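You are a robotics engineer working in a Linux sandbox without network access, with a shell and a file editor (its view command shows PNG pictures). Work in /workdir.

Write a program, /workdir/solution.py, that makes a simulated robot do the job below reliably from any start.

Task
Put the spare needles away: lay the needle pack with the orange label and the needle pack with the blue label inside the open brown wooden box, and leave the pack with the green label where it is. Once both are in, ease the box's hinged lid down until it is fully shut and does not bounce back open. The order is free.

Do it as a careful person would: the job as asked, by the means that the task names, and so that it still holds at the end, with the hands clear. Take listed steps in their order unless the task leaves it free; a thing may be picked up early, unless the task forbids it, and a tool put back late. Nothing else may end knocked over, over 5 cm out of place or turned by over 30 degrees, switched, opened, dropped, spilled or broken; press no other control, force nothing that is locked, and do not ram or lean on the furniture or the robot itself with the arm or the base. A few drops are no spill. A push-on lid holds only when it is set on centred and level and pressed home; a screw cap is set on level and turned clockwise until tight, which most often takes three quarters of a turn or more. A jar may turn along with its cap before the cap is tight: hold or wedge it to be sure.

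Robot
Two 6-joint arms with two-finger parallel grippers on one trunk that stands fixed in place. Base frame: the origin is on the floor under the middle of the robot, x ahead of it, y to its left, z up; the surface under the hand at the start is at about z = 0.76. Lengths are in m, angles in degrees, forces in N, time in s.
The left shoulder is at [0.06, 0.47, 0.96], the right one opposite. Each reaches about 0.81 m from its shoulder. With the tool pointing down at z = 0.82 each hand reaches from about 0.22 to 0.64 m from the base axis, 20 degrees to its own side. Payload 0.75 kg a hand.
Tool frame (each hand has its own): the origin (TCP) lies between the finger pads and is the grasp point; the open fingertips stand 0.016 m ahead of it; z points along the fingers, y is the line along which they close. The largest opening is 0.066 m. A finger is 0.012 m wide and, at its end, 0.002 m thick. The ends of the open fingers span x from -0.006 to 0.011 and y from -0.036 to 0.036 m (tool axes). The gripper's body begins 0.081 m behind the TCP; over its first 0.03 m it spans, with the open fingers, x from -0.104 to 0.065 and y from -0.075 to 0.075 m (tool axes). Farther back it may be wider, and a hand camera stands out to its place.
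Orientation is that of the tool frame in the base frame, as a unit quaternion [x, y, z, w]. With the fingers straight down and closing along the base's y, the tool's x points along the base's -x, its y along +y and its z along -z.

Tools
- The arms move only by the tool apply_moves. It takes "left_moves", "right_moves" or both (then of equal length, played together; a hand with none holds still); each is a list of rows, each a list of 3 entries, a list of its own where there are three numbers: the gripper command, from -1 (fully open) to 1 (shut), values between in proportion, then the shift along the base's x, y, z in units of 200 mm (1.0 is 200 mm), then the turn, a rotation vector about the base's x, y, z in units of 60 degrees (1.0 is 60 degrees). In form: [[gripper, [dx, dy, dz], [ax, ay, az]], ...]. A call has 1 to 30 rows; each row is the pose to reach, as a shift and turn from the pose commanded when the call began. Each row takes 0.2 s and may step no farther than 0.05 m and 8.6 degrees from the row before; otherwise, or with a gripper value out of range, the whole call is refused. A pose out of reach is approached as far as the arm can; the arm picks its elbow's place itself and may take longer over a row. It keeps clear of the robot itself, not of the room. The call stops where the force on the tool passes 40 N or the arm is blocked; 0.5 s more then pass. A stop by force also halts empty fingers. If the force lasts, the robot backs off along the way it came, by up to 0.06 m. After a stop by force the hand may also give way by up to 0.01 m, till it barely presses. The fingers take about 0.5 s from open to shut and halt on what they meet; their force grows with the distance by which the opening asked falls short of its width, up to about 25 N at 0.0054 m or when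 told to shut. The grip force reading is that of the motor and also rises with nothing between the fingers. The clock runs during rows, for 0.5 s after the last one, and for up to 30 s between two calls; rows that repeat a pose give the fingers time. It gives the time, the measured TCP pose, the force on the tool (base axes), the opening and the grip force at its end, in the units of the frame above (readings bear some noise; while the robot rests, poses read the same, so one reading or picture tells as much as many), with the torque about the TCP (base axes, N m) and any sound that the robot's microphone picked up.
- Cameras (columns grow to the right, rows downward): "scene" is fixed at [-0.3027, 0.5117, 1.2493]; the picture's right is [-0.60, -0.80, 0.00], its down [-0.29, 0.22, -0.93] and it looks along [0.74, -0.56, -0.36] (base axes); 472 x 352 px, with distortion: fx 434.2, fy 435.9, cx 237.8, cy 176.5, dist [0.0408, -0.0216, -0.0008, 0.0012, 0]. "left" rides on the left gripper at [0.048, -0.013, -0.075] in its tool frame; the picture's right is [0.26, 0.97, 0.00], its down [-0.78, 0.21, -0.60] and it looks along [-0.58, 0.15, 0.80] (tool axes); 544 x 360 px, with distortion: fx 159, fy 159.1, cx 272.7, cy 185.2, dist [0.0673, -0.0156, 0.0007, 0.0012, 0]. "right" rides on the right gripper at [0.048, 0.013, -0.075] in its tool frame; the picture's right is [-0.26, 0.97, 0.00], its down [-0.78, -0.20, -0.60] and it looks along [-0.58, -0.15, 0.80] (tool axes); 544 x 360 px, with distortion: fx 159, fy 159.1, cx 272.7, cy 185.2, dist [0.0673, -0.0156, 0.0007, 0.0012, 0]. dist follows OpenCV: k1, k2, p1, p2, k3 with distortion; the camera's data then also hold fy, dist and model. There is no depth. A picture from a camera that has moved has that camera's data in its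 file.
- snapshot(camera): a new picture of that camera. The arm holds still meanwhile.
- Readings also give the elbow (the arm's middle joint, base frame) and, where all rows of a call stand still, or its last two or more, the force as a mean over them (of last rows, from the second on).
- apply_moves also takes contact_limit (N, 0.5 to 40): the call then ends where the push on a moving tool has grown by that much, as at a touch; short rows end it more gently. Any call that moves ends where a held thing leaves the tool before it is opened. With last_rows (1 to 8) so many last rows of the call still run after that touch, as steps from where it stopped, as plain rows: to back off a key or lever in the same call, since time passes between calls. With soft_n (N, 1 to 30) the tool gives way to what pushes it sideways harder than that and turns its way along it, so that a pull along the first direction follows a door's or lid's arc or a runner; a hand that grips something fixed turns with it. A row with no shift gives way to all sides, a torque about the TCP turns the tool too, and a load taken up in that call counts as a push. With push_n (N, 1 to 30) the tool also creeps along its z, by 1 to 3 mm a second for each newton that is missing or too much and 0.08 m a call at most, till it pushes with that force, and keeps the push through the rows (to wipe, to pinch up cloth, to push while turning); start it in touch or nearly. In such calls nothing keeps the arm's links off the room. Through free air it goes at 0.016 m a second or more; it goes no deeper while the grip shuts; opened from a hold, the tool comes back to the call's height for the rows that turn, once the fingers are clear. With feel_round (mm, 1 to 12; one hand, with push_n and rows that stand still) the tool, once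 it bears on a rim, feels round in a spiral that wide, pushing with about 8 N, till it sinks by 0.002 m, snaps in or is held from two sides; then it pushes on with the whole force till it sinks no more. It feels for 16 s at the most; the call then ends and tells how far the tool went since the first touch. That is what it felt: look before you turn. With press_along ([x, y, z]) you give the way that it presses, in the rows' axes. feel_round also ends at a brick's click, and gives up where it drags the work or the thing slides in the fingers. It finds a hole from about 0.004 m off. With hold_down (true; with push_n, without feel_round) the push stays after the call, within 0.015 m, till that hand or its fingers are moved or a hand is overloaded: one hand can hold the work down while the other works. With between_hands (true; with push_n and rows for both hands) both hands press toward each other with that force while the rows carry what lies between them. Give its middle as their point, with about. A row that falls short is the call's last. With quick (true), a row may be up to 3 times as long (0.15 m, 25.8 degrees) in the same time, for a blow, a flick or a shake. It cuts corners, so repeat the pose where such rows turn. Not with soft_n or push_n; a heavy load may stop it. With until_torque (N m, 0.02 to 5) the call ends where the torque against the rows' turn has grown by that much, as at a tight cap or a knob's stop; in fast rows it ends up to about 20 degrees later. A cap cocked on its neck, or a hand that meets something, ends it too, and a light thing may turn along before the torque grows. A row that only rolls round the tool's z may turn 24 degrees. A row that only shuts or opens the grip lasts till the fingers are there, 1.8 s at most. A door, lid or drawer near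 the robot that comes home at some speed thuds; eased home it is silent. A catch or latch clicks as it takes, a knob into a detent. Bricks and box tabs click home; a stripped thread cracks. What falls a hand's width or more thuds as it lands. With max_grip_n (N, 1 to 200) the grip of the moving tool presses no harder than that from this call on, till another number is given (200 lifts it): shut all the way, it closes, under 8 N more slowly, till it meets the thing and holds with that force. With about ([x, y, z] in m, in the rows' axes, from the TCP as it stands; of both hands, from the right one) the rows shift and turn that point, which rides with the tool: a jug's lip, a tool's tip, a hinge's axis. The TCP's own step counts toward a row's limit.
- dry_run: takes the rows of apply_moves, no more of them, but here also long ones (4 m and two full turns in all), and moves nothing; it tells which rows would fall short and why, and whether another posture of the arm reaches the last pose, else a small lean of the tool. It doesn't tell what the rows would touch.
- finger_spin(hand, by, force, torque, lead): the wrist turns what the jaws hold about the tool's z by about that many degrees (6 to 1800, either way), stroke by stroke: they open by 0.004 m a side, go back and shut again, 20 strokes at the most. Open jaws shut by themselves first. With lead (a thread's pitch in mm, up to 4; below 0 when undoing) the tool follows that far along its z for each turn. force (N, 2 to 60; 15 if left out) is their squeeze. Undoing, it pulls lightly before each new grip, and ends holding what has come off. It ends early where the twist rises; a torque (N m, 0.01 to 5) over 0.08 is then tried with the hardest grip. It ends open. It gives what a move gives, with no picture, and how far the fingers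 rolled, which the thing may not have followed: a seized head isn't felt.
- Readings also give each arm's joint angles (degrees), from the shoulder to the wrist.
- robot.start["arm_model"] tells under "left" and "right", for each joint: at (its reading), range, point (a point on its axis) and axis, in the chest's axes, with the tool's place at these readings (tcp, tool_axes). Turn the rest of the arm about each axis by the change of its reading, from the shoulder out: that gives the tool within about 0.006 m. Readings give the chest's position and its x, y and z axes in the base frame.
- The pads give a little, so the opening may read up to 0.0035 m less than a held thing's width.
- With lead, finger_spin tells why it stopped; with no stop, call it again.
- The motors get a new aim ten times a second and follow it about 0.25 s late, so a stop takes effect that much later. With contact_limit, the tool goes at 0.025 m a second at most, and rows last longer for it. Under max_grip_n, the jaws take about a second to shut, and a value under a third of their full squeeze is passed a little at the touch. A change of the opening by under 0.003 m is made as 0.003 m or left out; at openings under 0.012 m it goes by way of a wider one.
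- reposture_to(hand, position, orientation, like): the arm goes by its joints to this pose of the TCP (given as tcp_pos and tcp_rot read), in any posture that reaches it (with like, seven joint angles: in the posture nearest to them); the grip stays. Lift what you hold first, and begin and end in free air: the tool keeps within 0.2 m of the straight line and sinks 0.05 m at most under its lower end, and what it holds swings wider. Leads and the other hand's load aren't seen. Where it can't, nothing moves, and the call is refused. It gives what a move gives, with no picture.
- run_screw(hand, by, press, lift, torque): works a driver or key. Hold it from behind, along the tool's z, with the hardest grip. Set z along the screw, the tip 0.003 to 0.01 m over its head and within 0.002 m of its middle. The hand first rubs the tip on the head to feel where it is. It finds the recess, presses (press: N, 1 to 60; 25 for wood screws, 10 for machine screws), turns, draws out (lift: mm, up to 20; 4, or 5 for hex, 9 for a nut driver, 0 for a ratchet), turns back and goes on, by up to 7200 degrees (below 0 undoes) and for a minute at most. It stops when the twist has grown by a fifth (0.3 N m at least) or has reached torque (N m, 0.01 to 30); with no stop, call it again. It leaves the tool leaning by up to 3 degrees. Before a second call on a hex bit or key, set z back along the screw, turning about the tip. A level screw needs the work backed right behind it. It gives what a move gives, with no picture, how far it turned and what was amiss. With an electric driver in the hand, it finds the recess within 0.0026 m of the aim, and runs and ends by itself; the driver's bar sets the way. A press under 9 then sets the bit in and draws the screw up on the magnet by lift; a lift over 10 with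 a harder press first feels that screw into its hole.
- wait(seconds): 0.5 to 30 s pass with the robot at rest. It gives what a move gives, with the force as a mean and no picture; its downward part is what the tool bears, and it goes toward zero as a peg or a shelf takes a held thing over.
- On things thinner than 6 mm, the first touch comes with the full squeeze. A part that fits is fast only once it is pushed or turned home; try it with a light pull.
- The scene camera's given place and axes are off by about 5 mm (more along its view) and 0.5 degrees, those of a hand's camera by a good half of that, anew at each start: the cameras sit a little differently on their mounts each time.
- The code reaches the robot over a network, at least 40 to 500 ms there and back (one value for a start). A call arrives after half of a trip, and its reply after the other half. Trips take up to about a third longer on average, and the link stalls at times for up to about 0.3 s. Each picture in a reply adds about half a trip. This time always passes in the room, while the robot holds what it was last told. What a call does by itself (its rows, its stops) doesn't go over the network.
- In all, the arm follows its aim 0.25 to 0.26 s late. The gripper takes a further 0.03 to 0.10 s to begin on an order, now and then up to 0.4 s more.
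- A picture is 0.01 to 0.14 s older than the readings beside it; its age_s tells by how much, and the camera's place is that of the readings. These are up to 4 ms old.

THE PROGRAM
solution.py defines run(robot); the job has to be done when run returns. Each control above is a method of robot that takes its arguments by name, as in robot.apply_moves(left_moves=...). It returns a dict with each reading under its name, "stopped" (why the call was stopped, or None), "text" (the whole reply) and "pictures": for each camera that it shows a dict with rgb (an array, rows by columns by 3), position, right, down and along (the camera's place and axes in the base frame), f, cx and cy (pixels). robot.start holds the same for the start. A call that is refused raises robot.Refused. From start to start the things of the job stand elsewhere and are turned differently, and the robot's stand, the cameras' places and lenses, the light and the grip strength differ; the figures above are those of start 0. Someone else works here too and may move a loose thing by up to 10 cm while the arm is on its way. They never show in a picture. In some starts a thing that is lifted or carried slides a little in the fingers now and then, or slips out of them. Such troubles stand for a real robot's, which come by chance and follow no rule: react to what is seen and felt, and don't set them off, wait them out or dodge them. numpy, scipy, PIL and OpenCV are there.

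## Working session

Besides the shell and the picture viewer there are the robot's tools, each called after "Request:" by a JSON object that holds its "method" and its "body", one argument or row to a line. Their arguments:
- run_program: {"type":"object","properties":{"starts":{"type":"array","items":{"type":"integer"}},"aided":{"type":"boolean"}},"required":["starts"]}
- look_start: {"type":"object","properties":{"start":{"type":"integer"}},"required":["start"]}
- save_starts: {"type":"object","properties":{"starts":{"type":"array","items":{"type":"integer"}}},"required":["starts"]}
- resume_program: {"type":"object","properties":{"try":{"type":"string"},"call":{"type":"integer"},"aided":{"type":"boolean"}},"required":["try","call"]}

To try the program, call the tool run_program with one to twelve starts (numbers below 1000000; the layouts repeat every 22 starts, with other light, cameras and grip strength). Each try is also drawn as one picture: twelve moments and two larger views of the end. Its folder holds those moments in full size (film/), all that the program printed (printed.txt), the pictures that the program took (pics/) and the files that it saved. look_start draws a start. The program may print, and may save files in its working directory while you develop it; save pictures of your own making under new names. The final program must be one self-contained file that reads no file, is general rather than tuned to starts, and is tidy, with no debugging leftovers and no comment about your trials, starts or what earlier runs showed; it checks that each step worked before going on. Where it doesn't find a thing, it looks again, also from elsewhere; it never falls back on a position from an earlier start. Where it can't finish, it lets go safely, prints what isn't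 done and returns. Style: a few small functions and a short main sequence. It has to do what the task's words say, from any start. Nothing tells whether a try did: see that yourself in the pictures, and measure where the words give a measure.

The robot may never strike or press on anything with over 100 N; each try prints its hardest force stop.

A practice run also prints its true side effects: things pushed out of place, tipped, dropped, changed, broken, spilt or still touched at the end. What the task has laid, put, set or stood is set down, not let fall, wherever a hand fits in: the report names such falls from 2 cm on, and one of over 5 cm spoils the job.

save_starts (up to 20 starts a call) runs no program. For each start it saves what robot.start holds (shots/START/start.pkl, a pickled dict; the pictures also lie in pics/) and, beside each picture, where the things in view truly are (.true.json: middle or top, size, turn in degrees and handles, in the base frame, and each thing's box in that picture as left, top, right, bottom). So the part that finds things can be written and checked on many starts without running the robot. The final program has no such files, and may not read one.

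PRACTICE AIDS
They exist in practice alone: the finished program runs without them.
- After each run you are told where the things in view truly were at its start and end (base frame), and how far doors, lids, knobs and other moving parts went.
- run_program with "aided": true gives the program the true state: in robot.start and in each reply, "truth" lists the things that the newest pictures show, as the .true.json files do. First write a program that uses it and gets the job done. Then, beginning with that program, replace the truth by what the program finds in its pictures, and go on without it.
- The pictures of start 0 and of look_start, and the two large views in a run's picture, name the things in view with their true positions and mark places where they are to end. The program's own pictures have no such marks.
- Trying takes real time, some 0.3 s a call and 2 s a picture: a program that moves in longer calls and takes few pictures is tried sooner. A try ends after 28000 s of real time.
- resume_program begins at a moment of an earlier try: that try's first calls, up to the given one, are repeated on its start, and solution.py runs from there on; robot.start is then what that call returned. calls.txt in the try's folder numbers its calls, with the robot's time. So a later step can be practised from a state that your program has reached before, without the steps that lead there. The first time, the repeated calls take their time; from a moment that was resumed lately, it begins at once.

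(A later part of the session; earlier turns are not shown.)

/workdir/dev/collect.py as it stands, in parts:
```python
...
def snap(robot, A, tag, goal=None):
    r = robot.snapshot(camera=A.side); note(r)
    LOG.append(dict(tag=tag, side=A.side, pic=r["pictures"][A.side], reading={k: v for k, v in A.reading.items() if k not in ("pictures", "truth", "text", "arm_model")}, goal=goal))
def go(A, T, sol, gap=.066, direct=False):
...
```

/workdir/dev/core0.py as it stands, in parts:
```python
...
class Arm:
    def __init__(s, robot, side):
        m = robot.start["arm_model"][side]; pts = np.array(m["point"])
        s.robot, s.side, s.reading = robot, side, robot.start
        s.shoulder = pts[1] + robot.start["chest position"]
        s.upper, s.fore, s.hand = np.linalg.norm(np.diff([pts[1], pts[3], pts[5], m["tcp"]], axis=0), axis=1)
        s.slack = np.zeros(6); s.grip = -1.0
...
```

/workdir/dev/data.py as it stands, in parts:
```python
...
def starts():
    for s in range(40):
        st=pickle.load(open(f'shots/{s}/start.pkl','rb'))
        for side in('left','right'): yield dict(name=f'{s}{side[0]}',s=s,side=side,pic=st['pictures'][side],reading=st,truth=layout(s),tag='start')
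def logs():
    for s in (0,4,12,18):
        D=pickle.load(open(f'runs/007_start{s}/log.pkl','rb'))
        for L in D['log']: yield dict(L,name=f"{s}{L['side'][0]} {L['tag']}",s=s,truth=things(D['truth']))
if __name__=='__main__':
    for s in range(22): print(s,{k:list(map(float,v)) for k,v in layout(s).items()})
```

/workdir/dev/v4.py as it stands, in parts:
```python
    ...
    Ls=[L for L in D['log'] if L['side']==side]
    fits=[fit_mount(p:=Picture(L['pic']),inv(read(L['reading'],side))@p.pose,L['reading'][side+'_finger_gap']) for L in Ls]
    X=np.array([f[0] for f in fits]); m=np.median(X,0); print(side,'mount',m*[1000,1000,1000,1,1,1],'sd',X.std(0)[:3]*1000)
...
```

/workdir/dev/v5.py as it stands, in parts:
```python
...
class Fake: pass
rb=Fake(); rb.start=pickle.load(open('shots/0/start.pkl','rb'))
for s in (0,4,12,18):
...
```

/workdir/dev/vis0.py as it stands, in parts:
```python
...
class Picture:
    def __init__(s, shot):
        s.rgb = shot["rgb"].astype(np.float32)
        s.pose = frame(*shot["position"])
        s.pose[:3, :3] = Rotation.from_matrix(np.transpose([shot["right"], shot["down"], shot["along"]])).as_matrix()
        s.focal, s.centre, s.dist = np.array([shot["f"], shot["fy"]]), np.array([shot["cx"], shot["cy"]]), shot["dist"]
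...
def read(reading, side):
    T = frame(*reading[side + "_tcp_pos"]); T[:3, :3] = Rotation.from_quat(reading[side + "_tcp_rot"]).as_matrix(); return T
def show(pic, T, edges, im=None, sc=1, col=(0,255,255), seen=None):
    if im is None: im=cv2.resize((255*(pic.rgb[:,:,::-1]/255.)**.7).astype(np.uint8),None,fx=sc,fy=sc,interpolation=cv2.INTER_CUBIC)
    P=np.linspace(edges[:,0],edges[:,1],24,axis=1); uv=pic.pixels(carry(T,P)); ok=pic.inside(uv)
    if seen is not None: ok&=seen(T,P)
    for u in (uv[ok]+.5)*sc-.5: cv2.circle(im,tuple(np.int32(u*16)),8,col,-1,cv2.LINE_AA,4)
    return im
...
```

View /workdir/dev/a.png

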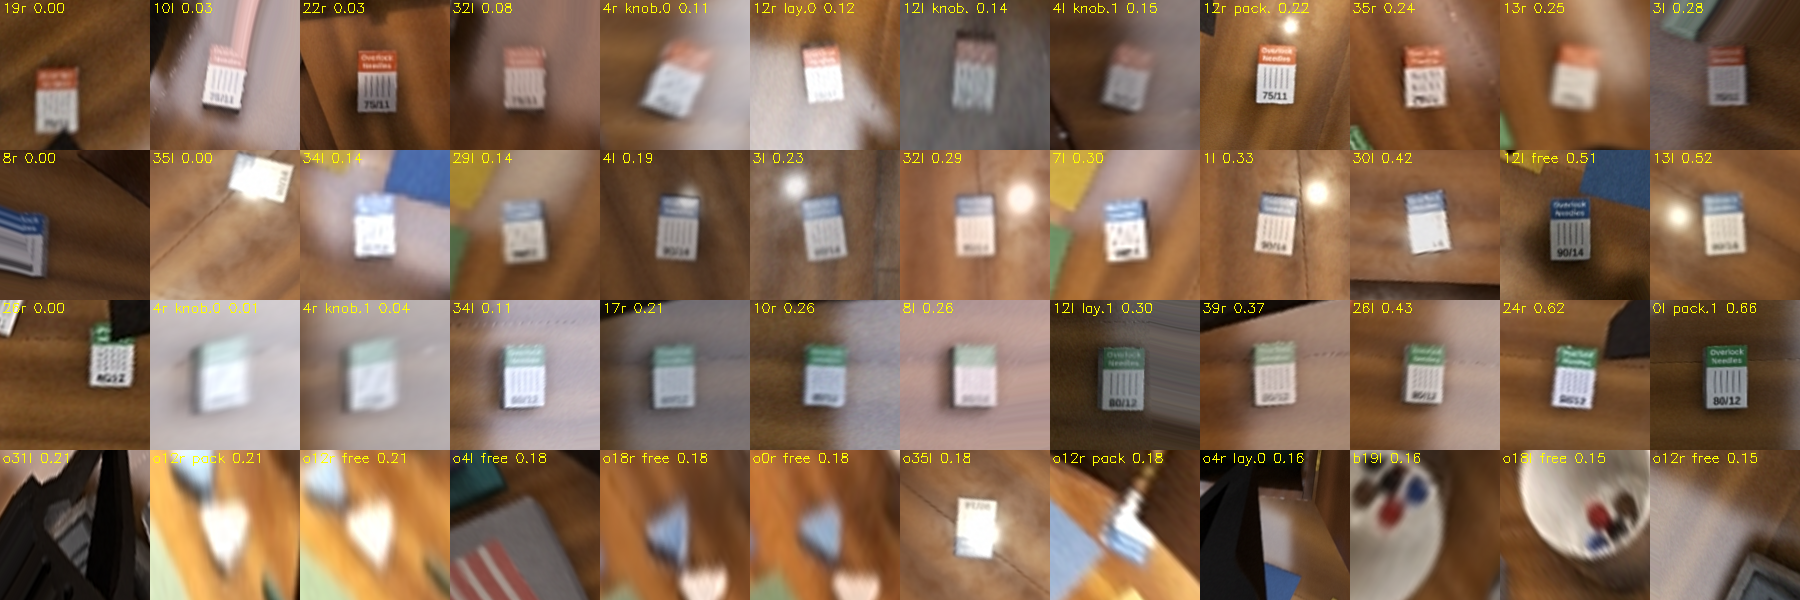

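```bash
cd /workdir && cat > dev/main.py <<'EOF'
"""Lay the orange and the blue needle pack in the wooden box, then ease its lid shut.

The hand cameras find each thing by its colours and then fit its outline. The same fits
also tell how far the arms' joints truly stand from their readings.
Lengths are in metres, angles in degrees; a pose is a 4 x 4 matrix in the base frame.
"""
import cv2
import numpy as np
from numpy.linalg import inv, norm
from scipy.ndimage import gaussian_filter1d
from scipy.spatial.transform import Rotation

TABLE = 0.76
PACK = np.array([0.018, 0.028, 0.003])    # half sizes; the label is at the +y end
BOX = np.array([0.09, 0.055, 0.0225])     # half sizes; the hinge is on the +y side
HOLLOW = np.array([0.0835, 0.048, 0.01925])
FELT = 0.0065                             # height of the box's floor
KNOB = (0, -0.1013, 0.0217)               # from the hinge, with the lid shut
WIDE = 0.066                              # the largest opening
TOO_HARD = 20                             # plans that cost this much cannot be carried out
# How each label differs from the pack's white, in the terms of shades().
LABELS = {"orange": (-0.66, 0.63, 0.41), "blue": (-0.78, -0.41, -0.48), "green": (-0.77, -0.48, 0.43)}


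class Unfinished(Exception):
    """A step could not be done."""


# ---------------------------------------------------------------- geometry

def frame(x=0.0, y=0.0, z=0.0, **turns):
    """A shift followed by turns rx, ry, rz in the order given; arrays give many poses."""
    x, y, z, *angles = np.broadcast_arrays(x, y, z, *turns.values())
    pose = np.zeros(x.shape + (4, 4)) + np.eye(4)
    for name, angle in zip(turns, np.radians(angles)):
        j, k = {"rx": (1, 2), "ry": (2, 0), "rz": (0, 1)}[name]
        turn = np.zeros_like(pose) + np.eye(4)
        turn[..., j, j] = turn[..., k, k] = np.cos(angle)
        turn[..., k, j], turn[..., j, k] = np.sin(angle), -np.sin(angle)
        pose = pose @ turn
    pose[..., :3, 3] = np.stack([x, y, z], -1)
    return pose


DOWN = frame(ry=180)
TIPS = frame(0.004, 0, 0.016)             # between the fingertips, in the tool frame


def pose_of(position, rotation):
    pose = frame(*position)
    pose[:3, :3] = rotation.as_matrix()
    return pose


def carry(pose, points):
    return np.asarray(points) @ np.swapaxes(pose[..., :3, :3], -1, -2) + pose[..., None, :3, 3]


def grid(*axes):
    return [axis.ravel() for axis in np.meshgrid(*axes, indexing="ij")]


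def optimise(cost, mean, spread, rounds=8, count=600):
    """The parameters of lowest cost, and that cost, by differential evolution."""
    random = np.random.default_rng(0)
    tries = np.vstack([mean, mean + random.normal(size=(4 * count, len(mean))) * spread])
    for _ in range(rounds):
        costs = cost(tries)
        elite = tries[np.argsort(costs)[:count // 15]]
        a, b, c = elite[random.integers(len(elite), size=(3, count))]
        tries = np.vstack([elite, a + random.uniform(0.1, 0.8, (count, 1)) * (b - c)])
    return elite[0], costs.min()


# ---------------------------------------------------------------- shapes: a block is (pose, half sizes)

def corners(pose, half):
    return carry(pose, np.transpose(grid([-1, 1], [-1, 1], [-1, 1])) * half)


def edges(pose, half):
    return corners(pose, half)[[(i, i + bit) for i in range(8) for bit in (1, 2, 4) if not i & bit]]


def hinge(box, angle):
    return box @ frame(0, 0.056, 0.045, rx=-angle)


def box_blocks(box, angle):
    """The four walls, the lid and its knob."""
    middle, wall, lid = (BOX + HOLLOW) / 2, (BOX - HOLLOW) / 2, hinge(box, angle)
    return ([(box @ frame(side * middle[0], 0, BOX[2]), (wall[0], BOX[1], BOX[2])) for side in (-1, 1)]
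            + [(box @ frame(0, side * middle[1], BOX[2]), (BOX[0], wall[1], BOX[2])) for side in (-1, 1)]
            + [(lid @ frame(0, -0.0607, 0.0043), (0.091, 0.0595, 0.0036)), (lid @ frame(*KNOB), (0.007, 0.007, 0.004))])


def box_edges(box, angle):
    return np.vstack([edges(box @ frame(z=BOX[2] + 0.0015), BOX - (0, 0, 0.0015)),
                      edges(box @ frame(z=FELT + HOLLOW[2]), HOLLOW), edges(*box_blocks(box, angle)[4])])


def pack_block(pack):
    return pack @ frame(z=PACK[2]), PACK


def pack_edges(pack):
    label_border = [(side * PACK[0], 0.0085, 2 * PACK[2]) for side in (-1, 1)]
    return np.vstack([edges(*pack_block(pack)), [carry(pack, label_border)]])


def finger_edges(gap):
    """The fingers' outlines as their own camera sees them, in the tool frame."""
    finger = np.array([(0.0181, 0.0093, -0.02), (0.0102, -0.001, 0.0135), (-0.0011, 0, 0.0162), (-0.0074, 0, -0.02)])
    finger[:, 1] += gap / 2
    return np.array([line[i:i + 2] for line in (finger[::-1] * (1, -1, 1), finger) for i in range(3)])


def hand_balls(gap):
    """Rows of x, y, z and radius that cover housing, camera, wrist, rail and fingers."""
    rows = [[(-0.05, 0, -0.112, 0.028), (-0.08, 0, -0.112, 0.03), (0.045, 0, -0.085, 0.02)],
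            np.linspace((0, 0, -0.12, 0.035), (0, 0, -0.21, 0.035), 4)]
    for side in (-1, 1):
        x = 0.0025 + side * 0.017
        rows.append(np.linspace((x, -0.06, -0.088, 0.016), (x, 0.06, -0.088, 0.016), 6))
        rows += [np.linspace((0.004 + rim * 0.003, side * (gap / 2 + 0.001), 0.0135, 0.0025),
                             (0.0025 + rim * 0.019, side * (gap / 2 + 0.0105), -0.056, 0.0115), 7) for rim in (-1, 1)]
    return np.vstack(rows)


def distance(points, blocks):
    least = np.ones(points.shape[:-1])
    for pose, half in blocks:
        beyond = np.abs((points - pose[:3, 3]) @ pose[:3, :3]) - half
        least = np.minimum(least, norm(beyond.clip(0), axis=-1) + beyond.max(-1).clip(None, 0))
    return least


def hidden(eye, points, blocks):
    """Whether a block stands between the eye and each point."""
    hit = np.zeros(points.shape[:-1], bool)
    for pose, half in blocks:
        start, rays = (eye - pose[:3, 3]) @ pose[:3, :3], (points - eye) @ pose[:3, :3] + 1e-9
        faces = (np.multiply.outer([-1, 1], np.subtract(half, 0.0004)) - start) / rays[..., None, :]
        hit |= faces.min(-2).max(-1).clip(0) < faces.max(-2).min(-1).clip(None, 1)
    return hit


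# ---------------------------------------------------------------- seeing

def shades(rgb):
    """Log brightness, red over green, and green over blue."""
    return np.log(rgb.clip(0) + 8) @ np.float32([[1 / 3, 1, 0], [1 / 3, -1, 1], [1 / 3, 0, -1]])


class Picture:
    """A hand camera's picture. Points are given to it in the tool frame."""

    def __init__(self, shot, arm):
        self.rgb, self.shot, self.gap = shot["rgb"].astype(np.float32), shot, arm.gap()
        self.load = [pack_block(arm.load)] if arm.load is not None else []
        axes = Rotation.from_matrix(np.transpose([shot["right"], shot["down"], shot["along"]]))
        self.mount = inv(arm.read()) @ pose_of(shot["position"], axes)

    def pixels(self, points):
        points = carry(inv(self.mount), points)
        flat = points[..., :2] / points[..., 2:].clip(1e-3)
        square = (flat ** 2).sum(-1, keepdims=True).clip(0, 4.5)
        k1, k2, p1, p2, _ = self.shot["dist"]
        skew = 2 * (flat @ [[p2], [p1]]).clip(-0.01, 0.01)
        bent = flat * (1 + k1 * square + k2 * square ** 2 + skew) + square * (p2, p1)
        return bent * (self.shot["f"], self.shot["fy"]) + (self.shot["cx"], self.shot["cy"])

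    def colours(self, pixels):
        table = np.float32(pixels).reshape(-1, pixels.shape[-2], 2)
        found = cv2.remap(self.rgb, table, None, cv2.INTER_CUBIC, borderMode=cv2.BORDER_REPLICATE)
        return found.reshape(pixels.shape[:-1] + (3,))

    def shows(self, points):
        """Whether each point is in the picture, and not behind the fingers or what they hold."""
        eye, pixels = self.mount[:3, 3], self.pixels(points)
        normals = np.cross(*np.swapaxes(finger_edges(self.gap) - eye, 0, 1))
        rays = (points - eye) / norm(points - eye, axis=-1, keepdims=True)
        within = rays @ (normals / norm(normals, axis=1, keepdims=True)).T < 0.02
        framed = ((pixels > 1) & (pixels < np.array(self.rgb.shape[1::-1]) - 2)).all(-1)
        return framed & ~within[..., :3].all(-1) & ~within[..., 3:].all(-1) & ~hidden(eye, points, self.load)

    def plan_view(self, tool, centre, height, reach, cell):
        """A level plane around the centre: its points, their shades and whether they show."""
        steps = np.arange(-reach, reach, cell)
        x, y = np.meshgrid(centre[0] + steps, centre[1] + steps)
        points = np.dstack([x, y, np.full_like(x, height)])
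        local = carry(inv(tool), points)
        return points, shades(cv2.GaussianBlur(self.colours(self.pixels(local)), (0, 0), 1.2)), self.shows(local)


def pack_likeness(patches, tint):
    """From 0 to 1. The patches are the white, the label, three beside the white, three beside the label."""
    means = patches.mean(2)
    white, label = means[:, 0], means[:, 1]
    depth = (label - white) @ tint
    cues = np.c_[(white[:, None] - means[:, 2:5]) @ (1, -0.5, -0.5) / 0.35,
                 norm(label[:, None] - means[:, 5:], axis=-1) / 0.3, depth / 0.25]
    off_tint = (label - white - np.outer(depth, tint)) / (0.1 + 0.5 * np.abs(depth[:, None]))
    flaws = np.c_[off_tint / (0.6, 0.35, 0.35), (white[:, 1:] - (0.04, 0.01)) / 0.18,
                  (patches[:, :2].std(2) / (0.6, 0.2, 0.2)).reshape(-1, 6)]
    return np.tanh(cues.clip(0)).prod(1) * np.exp(-(flaws ** 2).sum(1))


def spot_packs(picture, tool, centre, reach):
    """Rough places of what looks like a pack, as (likeness, colour, (x, y, yaw)), best first."""
    cell = 0.002
    points, flat, shown = picture.plan_view(tool, centre, TABLE + 2 * PACK[2], reach, cell)
    white = flat[..., 0] - np.abs(flat[..., 1:]).sum(-1)
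    blobs = cv2.GaussianBlur(white, (0, 0), 5) - cv2.GaussianBlur(white, (0, 0), 12)
    peaks = (blobs == cv2.dilate(blobs, np.ones((13, 13)))) & (blobs > 0.04) & (white > 3.8)
    areas = [(0, -10, 12, 12), (0, 18, 12, 4), (-25, -10, 2, 12), (25, -10, 2, 12), (0, -35, 12, 2),
             (-25, 18, 2, 5), (25, 18, 2, 5), (0, 35, 12, 2)]
    probes = [(x + i * w, y + j * h, 0) for x, y, w, h in areas for i in (-1, 0, 1) for j in (-1, 0, 1)]
    dx, dy, yaw = grid(np.linspace(-0.009, 0.009, 7), np.linspace(-0.009, 0.009, 7), np.arange(0, 360, 10))
    poses = frame(dx, dy, rz=yaw) @ frame(y=0.008)
    probes = carry(poses, np.array(probes) / 1000)[..., :2] / cell
    found = []
    for row, column in np.argwhere(peaks & (cv2.erode(np.uint8(shown), np.ones((11, 11))) > 0)):
        patches = cv2.remap(flat, np.float32(probes + (column, row)), None, cv2.INTER_LINEAR).reshape(-1, 8, 9, 3)
        scores = {colour: pack_likeness(patches, tint) for colour, tint in LABELS.items()}
        colour = max(scores, key=lambda name: scores[name].max())
        best = scores[colour].argmax()
        found.append((scores[colour][best], colour, (*(points[row, column] + poses[best, :3, 3])[:2], yaw[best])))
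    return sorted(found, reverse=True)


def spot_boxes(picture, tool, centre, reach):
    """Rough places (x, y, yaw) at which the box would show the green that is seen."""
    points, flat, shown = picture.plan_view(tool, centre, TABLE + FELT, reach, 0.004)
    green = shown & (flat[..., 1] < -0.12) & (flat[..., 2] > -0.03) & (flat[..., 0] < 4.7)
    _, _, sizes, middles = cv2.connectedComponentsWithStats(np.uint8(green))
    eye, found = (tool @ picture.mount)[:3, 3], []
    for column, row in np.int32(middles[1:][sizes[1:, cv2.CC_STAT_AREA] > 120]):
        middle = points[row, column]
        near = shown & (norm(points - middle, axis=-1) < 0.12)
        floor, votes = points[near][::3], np.where(green[near][::3], 1.0, -0.5)
        rim = floor + (eye - floor) * 2 * HOLLOW[2] / (eye - middle)[2]

        def cost(tries):
            into = inv(frame(tries[:, 0], tries[:, 1], TABLE, rz=tries[:, 2]))
            low, high = carry(into, floor), carry(into, rim)
            through = (np.maximum(np.abs(low), np.abs(high))[..., :2] < HOLLOW[:2]).all(-1)
            past_lid = low[..., 1] + 4 * (high - low)[..., 1] < 0.077
            return -((through & past_lid) @ votes)

        x, y, yaw = optimise(cost, (*middle[:2], 0), (0.02, 0.02, 180), 6, 240)[0]
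        found += [(x, y, yaw), (x, y, yaw + 180)]
    return found


def fit_edges(picture, outline, visible, mean, covariance, reach, dark_inside=False):
    """Move the state until the segments outline(state) lie on edges in the picture.

    Searches about `reach` pixels. Gives the state, its covariance and the edges' mean strength.
    """
    def beads(z):
        segments = outline(mean + root @ z)
        return np.linspace(segments[:, 0], segments[:, 1], 18, axis=1)[:, 1:-1]

    root, z, steps = np.linalg.cholesky(covariance), np.zeros(len(mean)), np.arange(-40, 40.1, 0.5)
    for blur in (0.3 * reach, 0.15 * reach + 0.4, 0.7, 0.4):
        pixels = picture.pixels(beads(z))
        along = np.gradient(pixels, axis=1)
        spacing = norm(along, axis=-1) + 1e-9
        normals = along[..., ::-1] * (1, -1) / spacing[..., None]
        used = visible(mean + root @ z, beads(z))
        weights = np.minimum(spacing[used] / 3, 2)
        if weights.sum() < 15:
            return mean, covariance, 0.0
        slopes = np.stack([((picture.pixels(beads(z + nudge)) - pixels) * normals).sum(-1)[used] * 100
                           for nudge in np.eye(len(z)) / 100], -1)
        strips = gaussian_filter1d(picture.colours(pixels[..., None, :] + steps[:, None] * normals[..., None, :]), 0.8, 1)[used]
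        rise = 2 * gaussian_filter1d(strips, 1.2, 1, 1) / (gaussian_filter1d(strips.mean(-1, keepdims=True), 4, 1) + 10)
        rise = (-rise.sum(-1) / 3 ** 0.5).clip(0) if dark_inside else norm(rise, axis=-1)
        strength = gaussian_filter1d(rise / (2 * gaussian_filter1d(rise, 6, 1) + 0.12), 2 * blur, 1)
        _, gains, axes = np.linalg.svd(slopes / len(slopes) ** 0.5, full_matrices=False)
        axes = axes[:7]

        def response(shifts):
            at = (2 * (shifts @ slopes.T - steps[0])).clip(0, len(steps) - 1.001)
            rows, low = np.arange(len(slopes)), at.astype(int)
            return strength[rows, low] * (1 - at % 1) + strength[rows, low + 1] * (at % 1)

        shift = optimise(lambda tries: ((z + tries @ axes) ** 2).sum(1) / 2 - response(tries @ axes) @ weights,
                         np.zeros(len(axes)), np.minimum(1, 2.5 * blur / (gains[:7] + 1e-9)))[0] @ axes
        z, support = z + shift, response(shift) * weights
    narrowed = inv(np.eye(len(z)) + (slopes.T * support) @ slopes / 4)
    return mean + root @ z, root @ narrowed @ root.T, support.sum() / weights.sum()


# ---------------------------------------------------------------- an arm

class Arm:
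    """Kinematics and motion. Joint angles are the true ones: the readings plus `offsets`."""

    PLAY = np.array([0.17, 0.8, 0.54, 0.17, 0.25, 0.17])    # how far each joint trails its aim
    SAG = np.array([0, -1.05, -0.33, 0, 0.18, 0])
    LIMITS = np.array([[-100, -60, 24, -100, 15, -172], [100, 79, 150, 100, 122, 172]])

    def __init__(self, robot, side, offsets):
        model = robot.start["arm_model"][side]
        joints = np.array([*model["point"], model["tcp"]])[[1, 3, 5, -1]]
        self.robot, self.side, self.offsets, self.reading = robot, side, offsets, robot.start
        self.shoulder = joints[0] + robot.start["chest position"]
        self.upper, self.fore, self.hand = norm(np.diff(joints, axis=0), axis=1)
        self.rest = self.ik(frame(0.33, 0.9 * self.shoulder[1], TABLE + 0.29) @ DOWN)
        self.trend = np.array([0, -1, -1, 0, 1, 0])         # the way each joint last moved
        self.opening, self.load, self.mounts = WIDE, None, []

    def read(self):
        return pose_of(self.reading[self.side + "_tcp_pos"], Rotation.from_quat(self.reading[self.side + "_tcp_rot"]))

    def gap(self):
        return self.reading[self.side + "_finger_gap"]

    def joints(self):
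        return self.ik(self.read()) + self.offsets

    def tool(self):
        return self.fk(self.joints())

    def ik(self, tool):
        wrist = tool[..., :3, 3] - self.hand * tool[..., :3, 2] - self.shoulder
        span = norm(wrist, axis=-1)
        yaw, rise = np.degrees([np.arctan2(wrist[..., 1], wrist[..., 0]), np.arcsin(wrist[..., 2] / span)])
        a, b = (np.degrees(np.arccos(np.clip((u * u + span * span - v * v) / (2 * u * span), -1, 1)))
                for u, v in ((self.upper, self.fore), (self.fore, self.upper)))
        m = np.swapaxes(frame(rz=yaw, ry=b - rise), -1, -2) @ tool @ frame(ry=-90)
        turns = np.degrees([np.arctan2(m[..., 1, 0], -m[..., 2, 0]), np.arccos(m[..., 0, 0].clip(-1, 1)),
                            np.arctan2(m[..., 0, 1], m[..., 0, 2])])
        return np.stack([yaw, 90 - rise - a, a + b, *turns], -1)

    def links(self, joints):
        q = np.moveaxis(joints, -1, 0)
        elbow = frame(*self.shoulder, rz=q[0], ry=q[1] - 90) @ frame(self.upper, ry=q[2])
        wrist = elbow @ frame(self.fore, rx=q[3], ry=q[4])
        return elbow, wrist, wrist @ frame(self.hand, rx=q[5], ry=90)

    def fk(self, joints):
        return self.links(joints)[2]

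    def clearance(self, joints, gap, blocks, load=None):
        """The least distance of forearm, hand and load from the blocks."""
        elbow, wrist, tool = self.links(joints)
        balls = hand_balls(gap)
        if load is not None:
            balls = np.vstack([balls, np.c_[corners(*pack_block(load))[::2], np.zeros(4)]])
        forearm = np.linspace(elbow[..., :3, 3], wrist[..., :3, 3], 7, axis=-2)[..., 1:5, :]
        centres = np.concatenate([carry(tool, balls[:, :3]), forearm], -2)
        return (distance(centres, blocks) - np.r_[balls[:, 3], [0.035] * 4]).min(-1)

    def strain(self, joints):
        """A cost that sets in near the joints' limits."""
        spare = np.minimum(joints - self.LIMITS[0], self.LIMITS[1] - joints).min(-1)
        return (10 - spare).clip(0) / 5 + TOO_HARD * (spare < 0)

    def effort(self, tools, gap, blocks, load=None, margin=0.016):
        """The cost of passing through the poses along the first axis."""
        joints = self.ik(tools)
        room = self.clearance(joints, gap, blocks, load) / margin
        return (self.strain(joints) + 4 * (1 - room).clip(0) + TOO_HARD * (room < 0.3)).max(0)

    def follow(self, goals, pace=1.0, **options):
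        """Move through the postures, taking up the joints' play; False if the arm was stopped."""
        steps = [self.joints()]
        for goal in goals:
            tools = self.fk(np.linspace(steps[-1], goal, 9))
            length = norm(np.diff(tools[:, :3, 3], axis=0), axis=1).sum()
            turn = np.degrees(Rotation.from_matrix((tools[1:] @ inv(tools[:-1]))[:, :3, :3]).magnitude().sum())
            steps += list(np.linspace(steps[-1], goal, int(max(length / 0.024, turn / 4.5) / pace) + 2)[1:])
        steps.append(steps[-1])
        base = self.fk(steps[0] - self.offsets + self.SAG + self.PLAY * self.trend)
        for first in range(1, len(steps), 30):
            rows = []
            for before, step in zip(steps[first - 1:], steps[first:first + 30]):
                self.trend = np.clip(self.trend + (step - before) / 0.15, -1, 1)
                aim = self.fk(step - self.offsets + self.SAG + self.PLAY * self.trend)
                turn = Rotation.from_matrix(aim[:3, :3] @ base[:3, :3].T).as_rotvec(degrees=True)
                rows.append([1 - 2 * self.opening / WIDE, list((aim - base)[:3, 3] / 0.2), list(turn / 60)])
            self.reading, base = self.robot.apply_moves(**{self.side + "_moves": rows}, **options), aim
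            if self.reading["stopped"]:
                return False
        return True

    def slide(self, *tools, pace=0.5):
        """Go to the poses in short, nearly straight moves."""
        return self.follow([self.ik(tool) for tool in tools], pace)

    def travel(self, goal, blocks):
        """Go to a posture by way of two others that keep the hand clear of the blocks."""
        start, gap = self.joints(), max(self.gap(), self.opening)

        def stations(tries):
            vias = np.linspace(start, goal, 4)[1:3, None] + np.swapaxes(tries.reshape(-1, 2, 6), 0, 1)
            return np.concatenate([np.tile(start, (1, len(tries), 1)), vias, np.tile(goal, (1, len(tries), 1))])

        def cost(tries):
            ends = stations(tries)
            path = np.concatenate([np.linspace(a, b, 8)[1:] for a, b in zip(ends, ends[1:])])[:-1]
            short = (0.04 - self.clearance(path, gap, blocks, self.load)).clip(0) / 0.01
            return (short ** 2).mean(0) + (short ** 2).max(0) + self.strain(ends[1:3]).max(0) + norm(tries, axis=1) / 40

        detour = np.zeros(12)
        if cost(detour[None])[0] > 0:
            detour = optimise(cost, detour, np.tile((6, 10, 12, 8, 12, 15), 2), 6, 150)[0]
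        return self.follow(stations(detour[None])[1:, 0])

    def grip(self, opening, force=200):
        self.opening = opening
        rows = [[1 - 2 * opening / WIDE, [0, 0, 0], [0, 0, 0]]] * 3
        self.reading = self.robot.apply_moves(**{self.side + "_moves": rows}, max_grip_n=force)

    def picture(self):
        """A new picture; the fingers in it tell where the camera truly sits on the hand."""
        picture = Picture(self.robot.snapshot(camera=self.side)["pictures"][self.side], self)
        if picture.gap > 0.05 and self.load is None:
            def nudge(state):
                return pose_of(state[:3], Rotation.from_rotvec(state[3:], degrees=True))

            state, _, strength = fit_edges(
                picture, lambda state: carry(nudge(state), finger_edges(picture.gap)),
                lambda state, points: np.ones(points.shape[:-1], bool),
                np.zeros(6), np.diag([0.003, 0.003, 0.004, 0.3, 0.3, 0.3]) ** 2, 10, dark_inside=True)
            self.mounts.append((strength, *state))
            self.slip = inv(nudge(np.median(sorted(self.mounts)[len(self.mounts) // 2:], 0)[1:]))
        picture.mount = self.slip @ picture.mount
        return picture


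# ---------------------------------------------------------------- what is known of the table

class World:
    """One estimate of both arms' joint offsets and of each thing's x, y, yaw (and the lid's angle)."""

    PARTS = {"left": slice(0, 6), "right": slice(6, 12), "box": slice(12, 15), "lid": slice(15, 16),
             "orange": slice(16, 19), "blue": slice(19, 22), "green": slice(22, 25)}
    DRIFT = np.array([0.15, 0.2, 0.2, 0.35, 0.35, 0.3])     # of the offsets, from picture to picture

    def __init__(self, robot):
        self.state = np.zeros(25)
        self.state[self.PARTS["lid"]] = 100
        self.covariance = np.diag([1, 1, 1.5, 3, 2.5, 3] * 2 + [1, 1, 1, 0.3] + [1] * 9) ** 2
        self.arms = [Arm(robot, side, self.state[self.PARTS[side]]) for side in ("left", "right")]
        self.known, self.stowed = set(), {}                 # stowed: pack poses in the box's frame

    def pose(self, name, state=None):
        x, y, yaw = (self.state if state is None else state)[self.PARTS[name]]
        pose = frame(x, y, TABLE, rz=yaw)
        return pose @ frame(z=FELT) if name != "box" and self.in_box(pose) else pose

    def lid(self, state=None):
        return (self.state if state is None else state)[self.PARTS["lid"]][0]

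    def in_box(self, pose):
        return "box" in self.known and (np.abs(inv(self.pose("box")) @ pose[:, 3])[:2] < HOLLOW[:2]).all()

    def blocks(self):
        return box_blocks(self.pose("box"), self.lid()) if "box" in self.known else []

    def other_packs(self, colour):
        return [pack_block(self.pose("box") @ self.stowed[name] if name in self.stowed else self.pose(name))
                for name in self.known - {"box", colour}]

    def afresh(self, name, values, doubt):
        """The estimate with one part of it replaced by a rough guess."""
        state, covariance, part = self.state.copy(), self.covariance.copy(), self.PARTS[name]
        state[part], covariance[part], covariance[:, part] = values, 0, 0
        covariance[part, part] = np.diag(doubt) ** 2
        return state, covariance

    def fit(self, arm, picture, name, state, covariance, reach):
        read = arm.ik(arm.read())

        def to_tool(state):
            return inv(arm.fk(read + state[self.PARTS[arm.side]]))

        def outline(state):
            pose = to_tool(state) @ self.pose(name, state)
            return box_edges(pose, self.lid(state)) if name == "box" else pack_edges(pose)

        def visible(state, points):
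            blocks = [] if name == "box" else [pack_block(to_tool(state) @ self.pose(name, state))]
            if "box" in self.known | {name}:
                blocks += box_blocks(to_tool(state) @ self.pose("box", state), self.lid(state))
            return picture.shows(points) & ~hidden(picture.mount[:3, 3], points, blocks)

        return fit_edges(picture, outline, visible, state, covariance, reach)

    def look(self, arm, names, centre, reach=0.18, likeness=0.1):
        """Take a picture, update the named things that it shows near the centre, and return those."""
        picture, part, seen = arm.picture(), self.PARTS[arm.side], set()
        self.covariance[part, part] += np.diag(self.DRIFT ** 2)
        for name in names:
            fits = []
            if name == "box":
                if name in self.known:
                    fits.append(self.fit(arm, picture, name, self.state, self.covariance, 10))
                guesses = [] if fits and fits[0][2] > 0.6 else spot_boxes(picture, arm.tool(), centre, reach)
            else:
                guesses = [place for score, colour, place in spot_packs(picture, arm.tool(), centre, reach)
                           if colour == name and score > likeness][:1]
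            fits += [self.fit(arm, picture, name, *self.afresh(name, place, (0.03, 0.03, 15)), 6 if name == "box" else 3)
                     for place in guesses]
            state, covariance, strength = max(fits, key=lambda fit: fit[2], default=(None, None, 0))
            if strength > 0.48:
                self.state[:], self.covariance = state, covariance
                self.known.add(name)
                seen.add(name)
        return seen
EOF
cat > dev/t1.py <<'EOF'
import sys, time, itertools, pickle
import main as S, numpy as np, cv2, data, geo
from main import *
from multiprocessing import Pool
np.set_printoptions(precision=2,suppress=True,linewidth=220)
ST=pickle.load(open('shots/0/start.pkl','rb'))
class Fake:
    def __init__(s,L): s.start=dict(L['reading'],arm_model=ST['arm_model']); s.L=L
    def snapshot(s,camera): return dict(pictures={camera:s.L['pic']})
def overlay(pic,E,col=(0,255,255),im=None,sc=1):
    if im is None: im=cv2.resize((255*(pic.rgb[:,:,::-1]/255.)**.7).astype(np.uint8),None,fx=sc,fy=sc,interpolation=cv2.INTER_CUBIC)
    P=np.linspace(E[:,0],E[:,1],24,axis=1).reshape(-1,3)
    for u in (pic.pixels(P)[pic.shows(P)]+.5)*sc-.5: cv2.circle(im,tuple(np.int32(u*16)),6,col,-1,cv2.LINE_AA,4)
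    return im
ALL=list(itertools.chain(data.starts(),data.logs()))
def one(i):
    cv2.setNumThreads(0); L=ALL[i]; W=World(Fake(L)); A=W.arms[L['side']=='right']; pic=A.picture(); tr=L['truth']['box']; out=[]
    for g in spot_boxes(pic,A.tool(),(.4,0) if L['s']%22!=5 else (.5,-.4),.45):
        x,P,q=W.fit(A,pic,'box',*W.afresh('box',g,(.03,.03,15)),6); e=x[12:15]-tr; e[2]=(e[2]+180)%360-180
        out.append((q,norm(e[:2])<.04 and abs(e[2])<9,e,i,x))
    return out
if __name__=='__main__':
    t0=time.time(); R=Pool(2).map(one,range(len(ALL))); print(time.time()-t0)
    good=[max(r for r in [(o[0],o[3]) for o in x if o[1]]) for x in R if any(o[1] for o in x)]
    print('n',len(R),'with guesses',sum(map(bool,R)),'good',len(good),np.percentile([g[0] for g in good],[0,5,25,50,90]))
    bad=sorted([o for x in R for o in x if not o[1]],key=lambda o:-o[0]); print('bad',len(bad),np.percentile([b[0] for b in bad],[50,90,99,100]))
    ims=[]
    for o in bad[:8]+sorted([o for x in R for o in x if o[1]],key=lambda o:o[0])[:4]:
        L=ALL[o[3]]; W=World(Fake(L)); A=W.arms[L['side']=='right']; pic=A.picture(); W.state[:]=o[4]
        print(L['name'],round(o[0],2),o[2],[round(float(k[0]),2) for k in R[o[3]] if k[1]])
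        im=overlay(pic,box_edges(inv(A.tool())@W.pose('box'),W.lid())); cv2.putText(im,f"{L['name']} {o[0]:.2f}",(5,250),0,.6,(0,255,255),2); ims.append(im[:260])
    cv2.imwrite('dev/a.png',geo.grid(ims,3))
EOF
export OMP_NUM_THREADS=1 OPENBLAS_NUM_THREADS=1; python3 dev/t1.py
```

```text
65.82900333404541
n 174 with guesses 129 good 112 [0.48 0.54 0.6  0.66 0.75]
bad 241 [0.43 0.62 0.71 0.73]
12r pack.11 0.73 [  -0.04    0.1  -172.02] [0.71]
4r free 0.72 [ 0.01  0.03 87.95] []
18r lay.075 0.71 [ -0.01   0.   179.79] [0.76]
7l 0.71 [ -0.01   0.   178.61] [0.78]
12r free 0.69 [  -0.03    0.01 -178.76] [0.83]
18l lay.075 0.67 [ -0.01  -0.   179.83] [0.73]
39r 0.66 [  -0.01    0.   -177.01] [0.74]
12r lay.075 0.66 [  -0.01    0.   -175.57] [0.7]
11l 0.48 [0.01 0.   0.86] [0.48]
17l 0.49 [ 0.02 -0.01  5.13] [0.49]
28l 0.52 [-0.03 -0.01 -2.76] [0.52]
3l 0.52 [ 0.   -0.   -1.88] [0.52]
```

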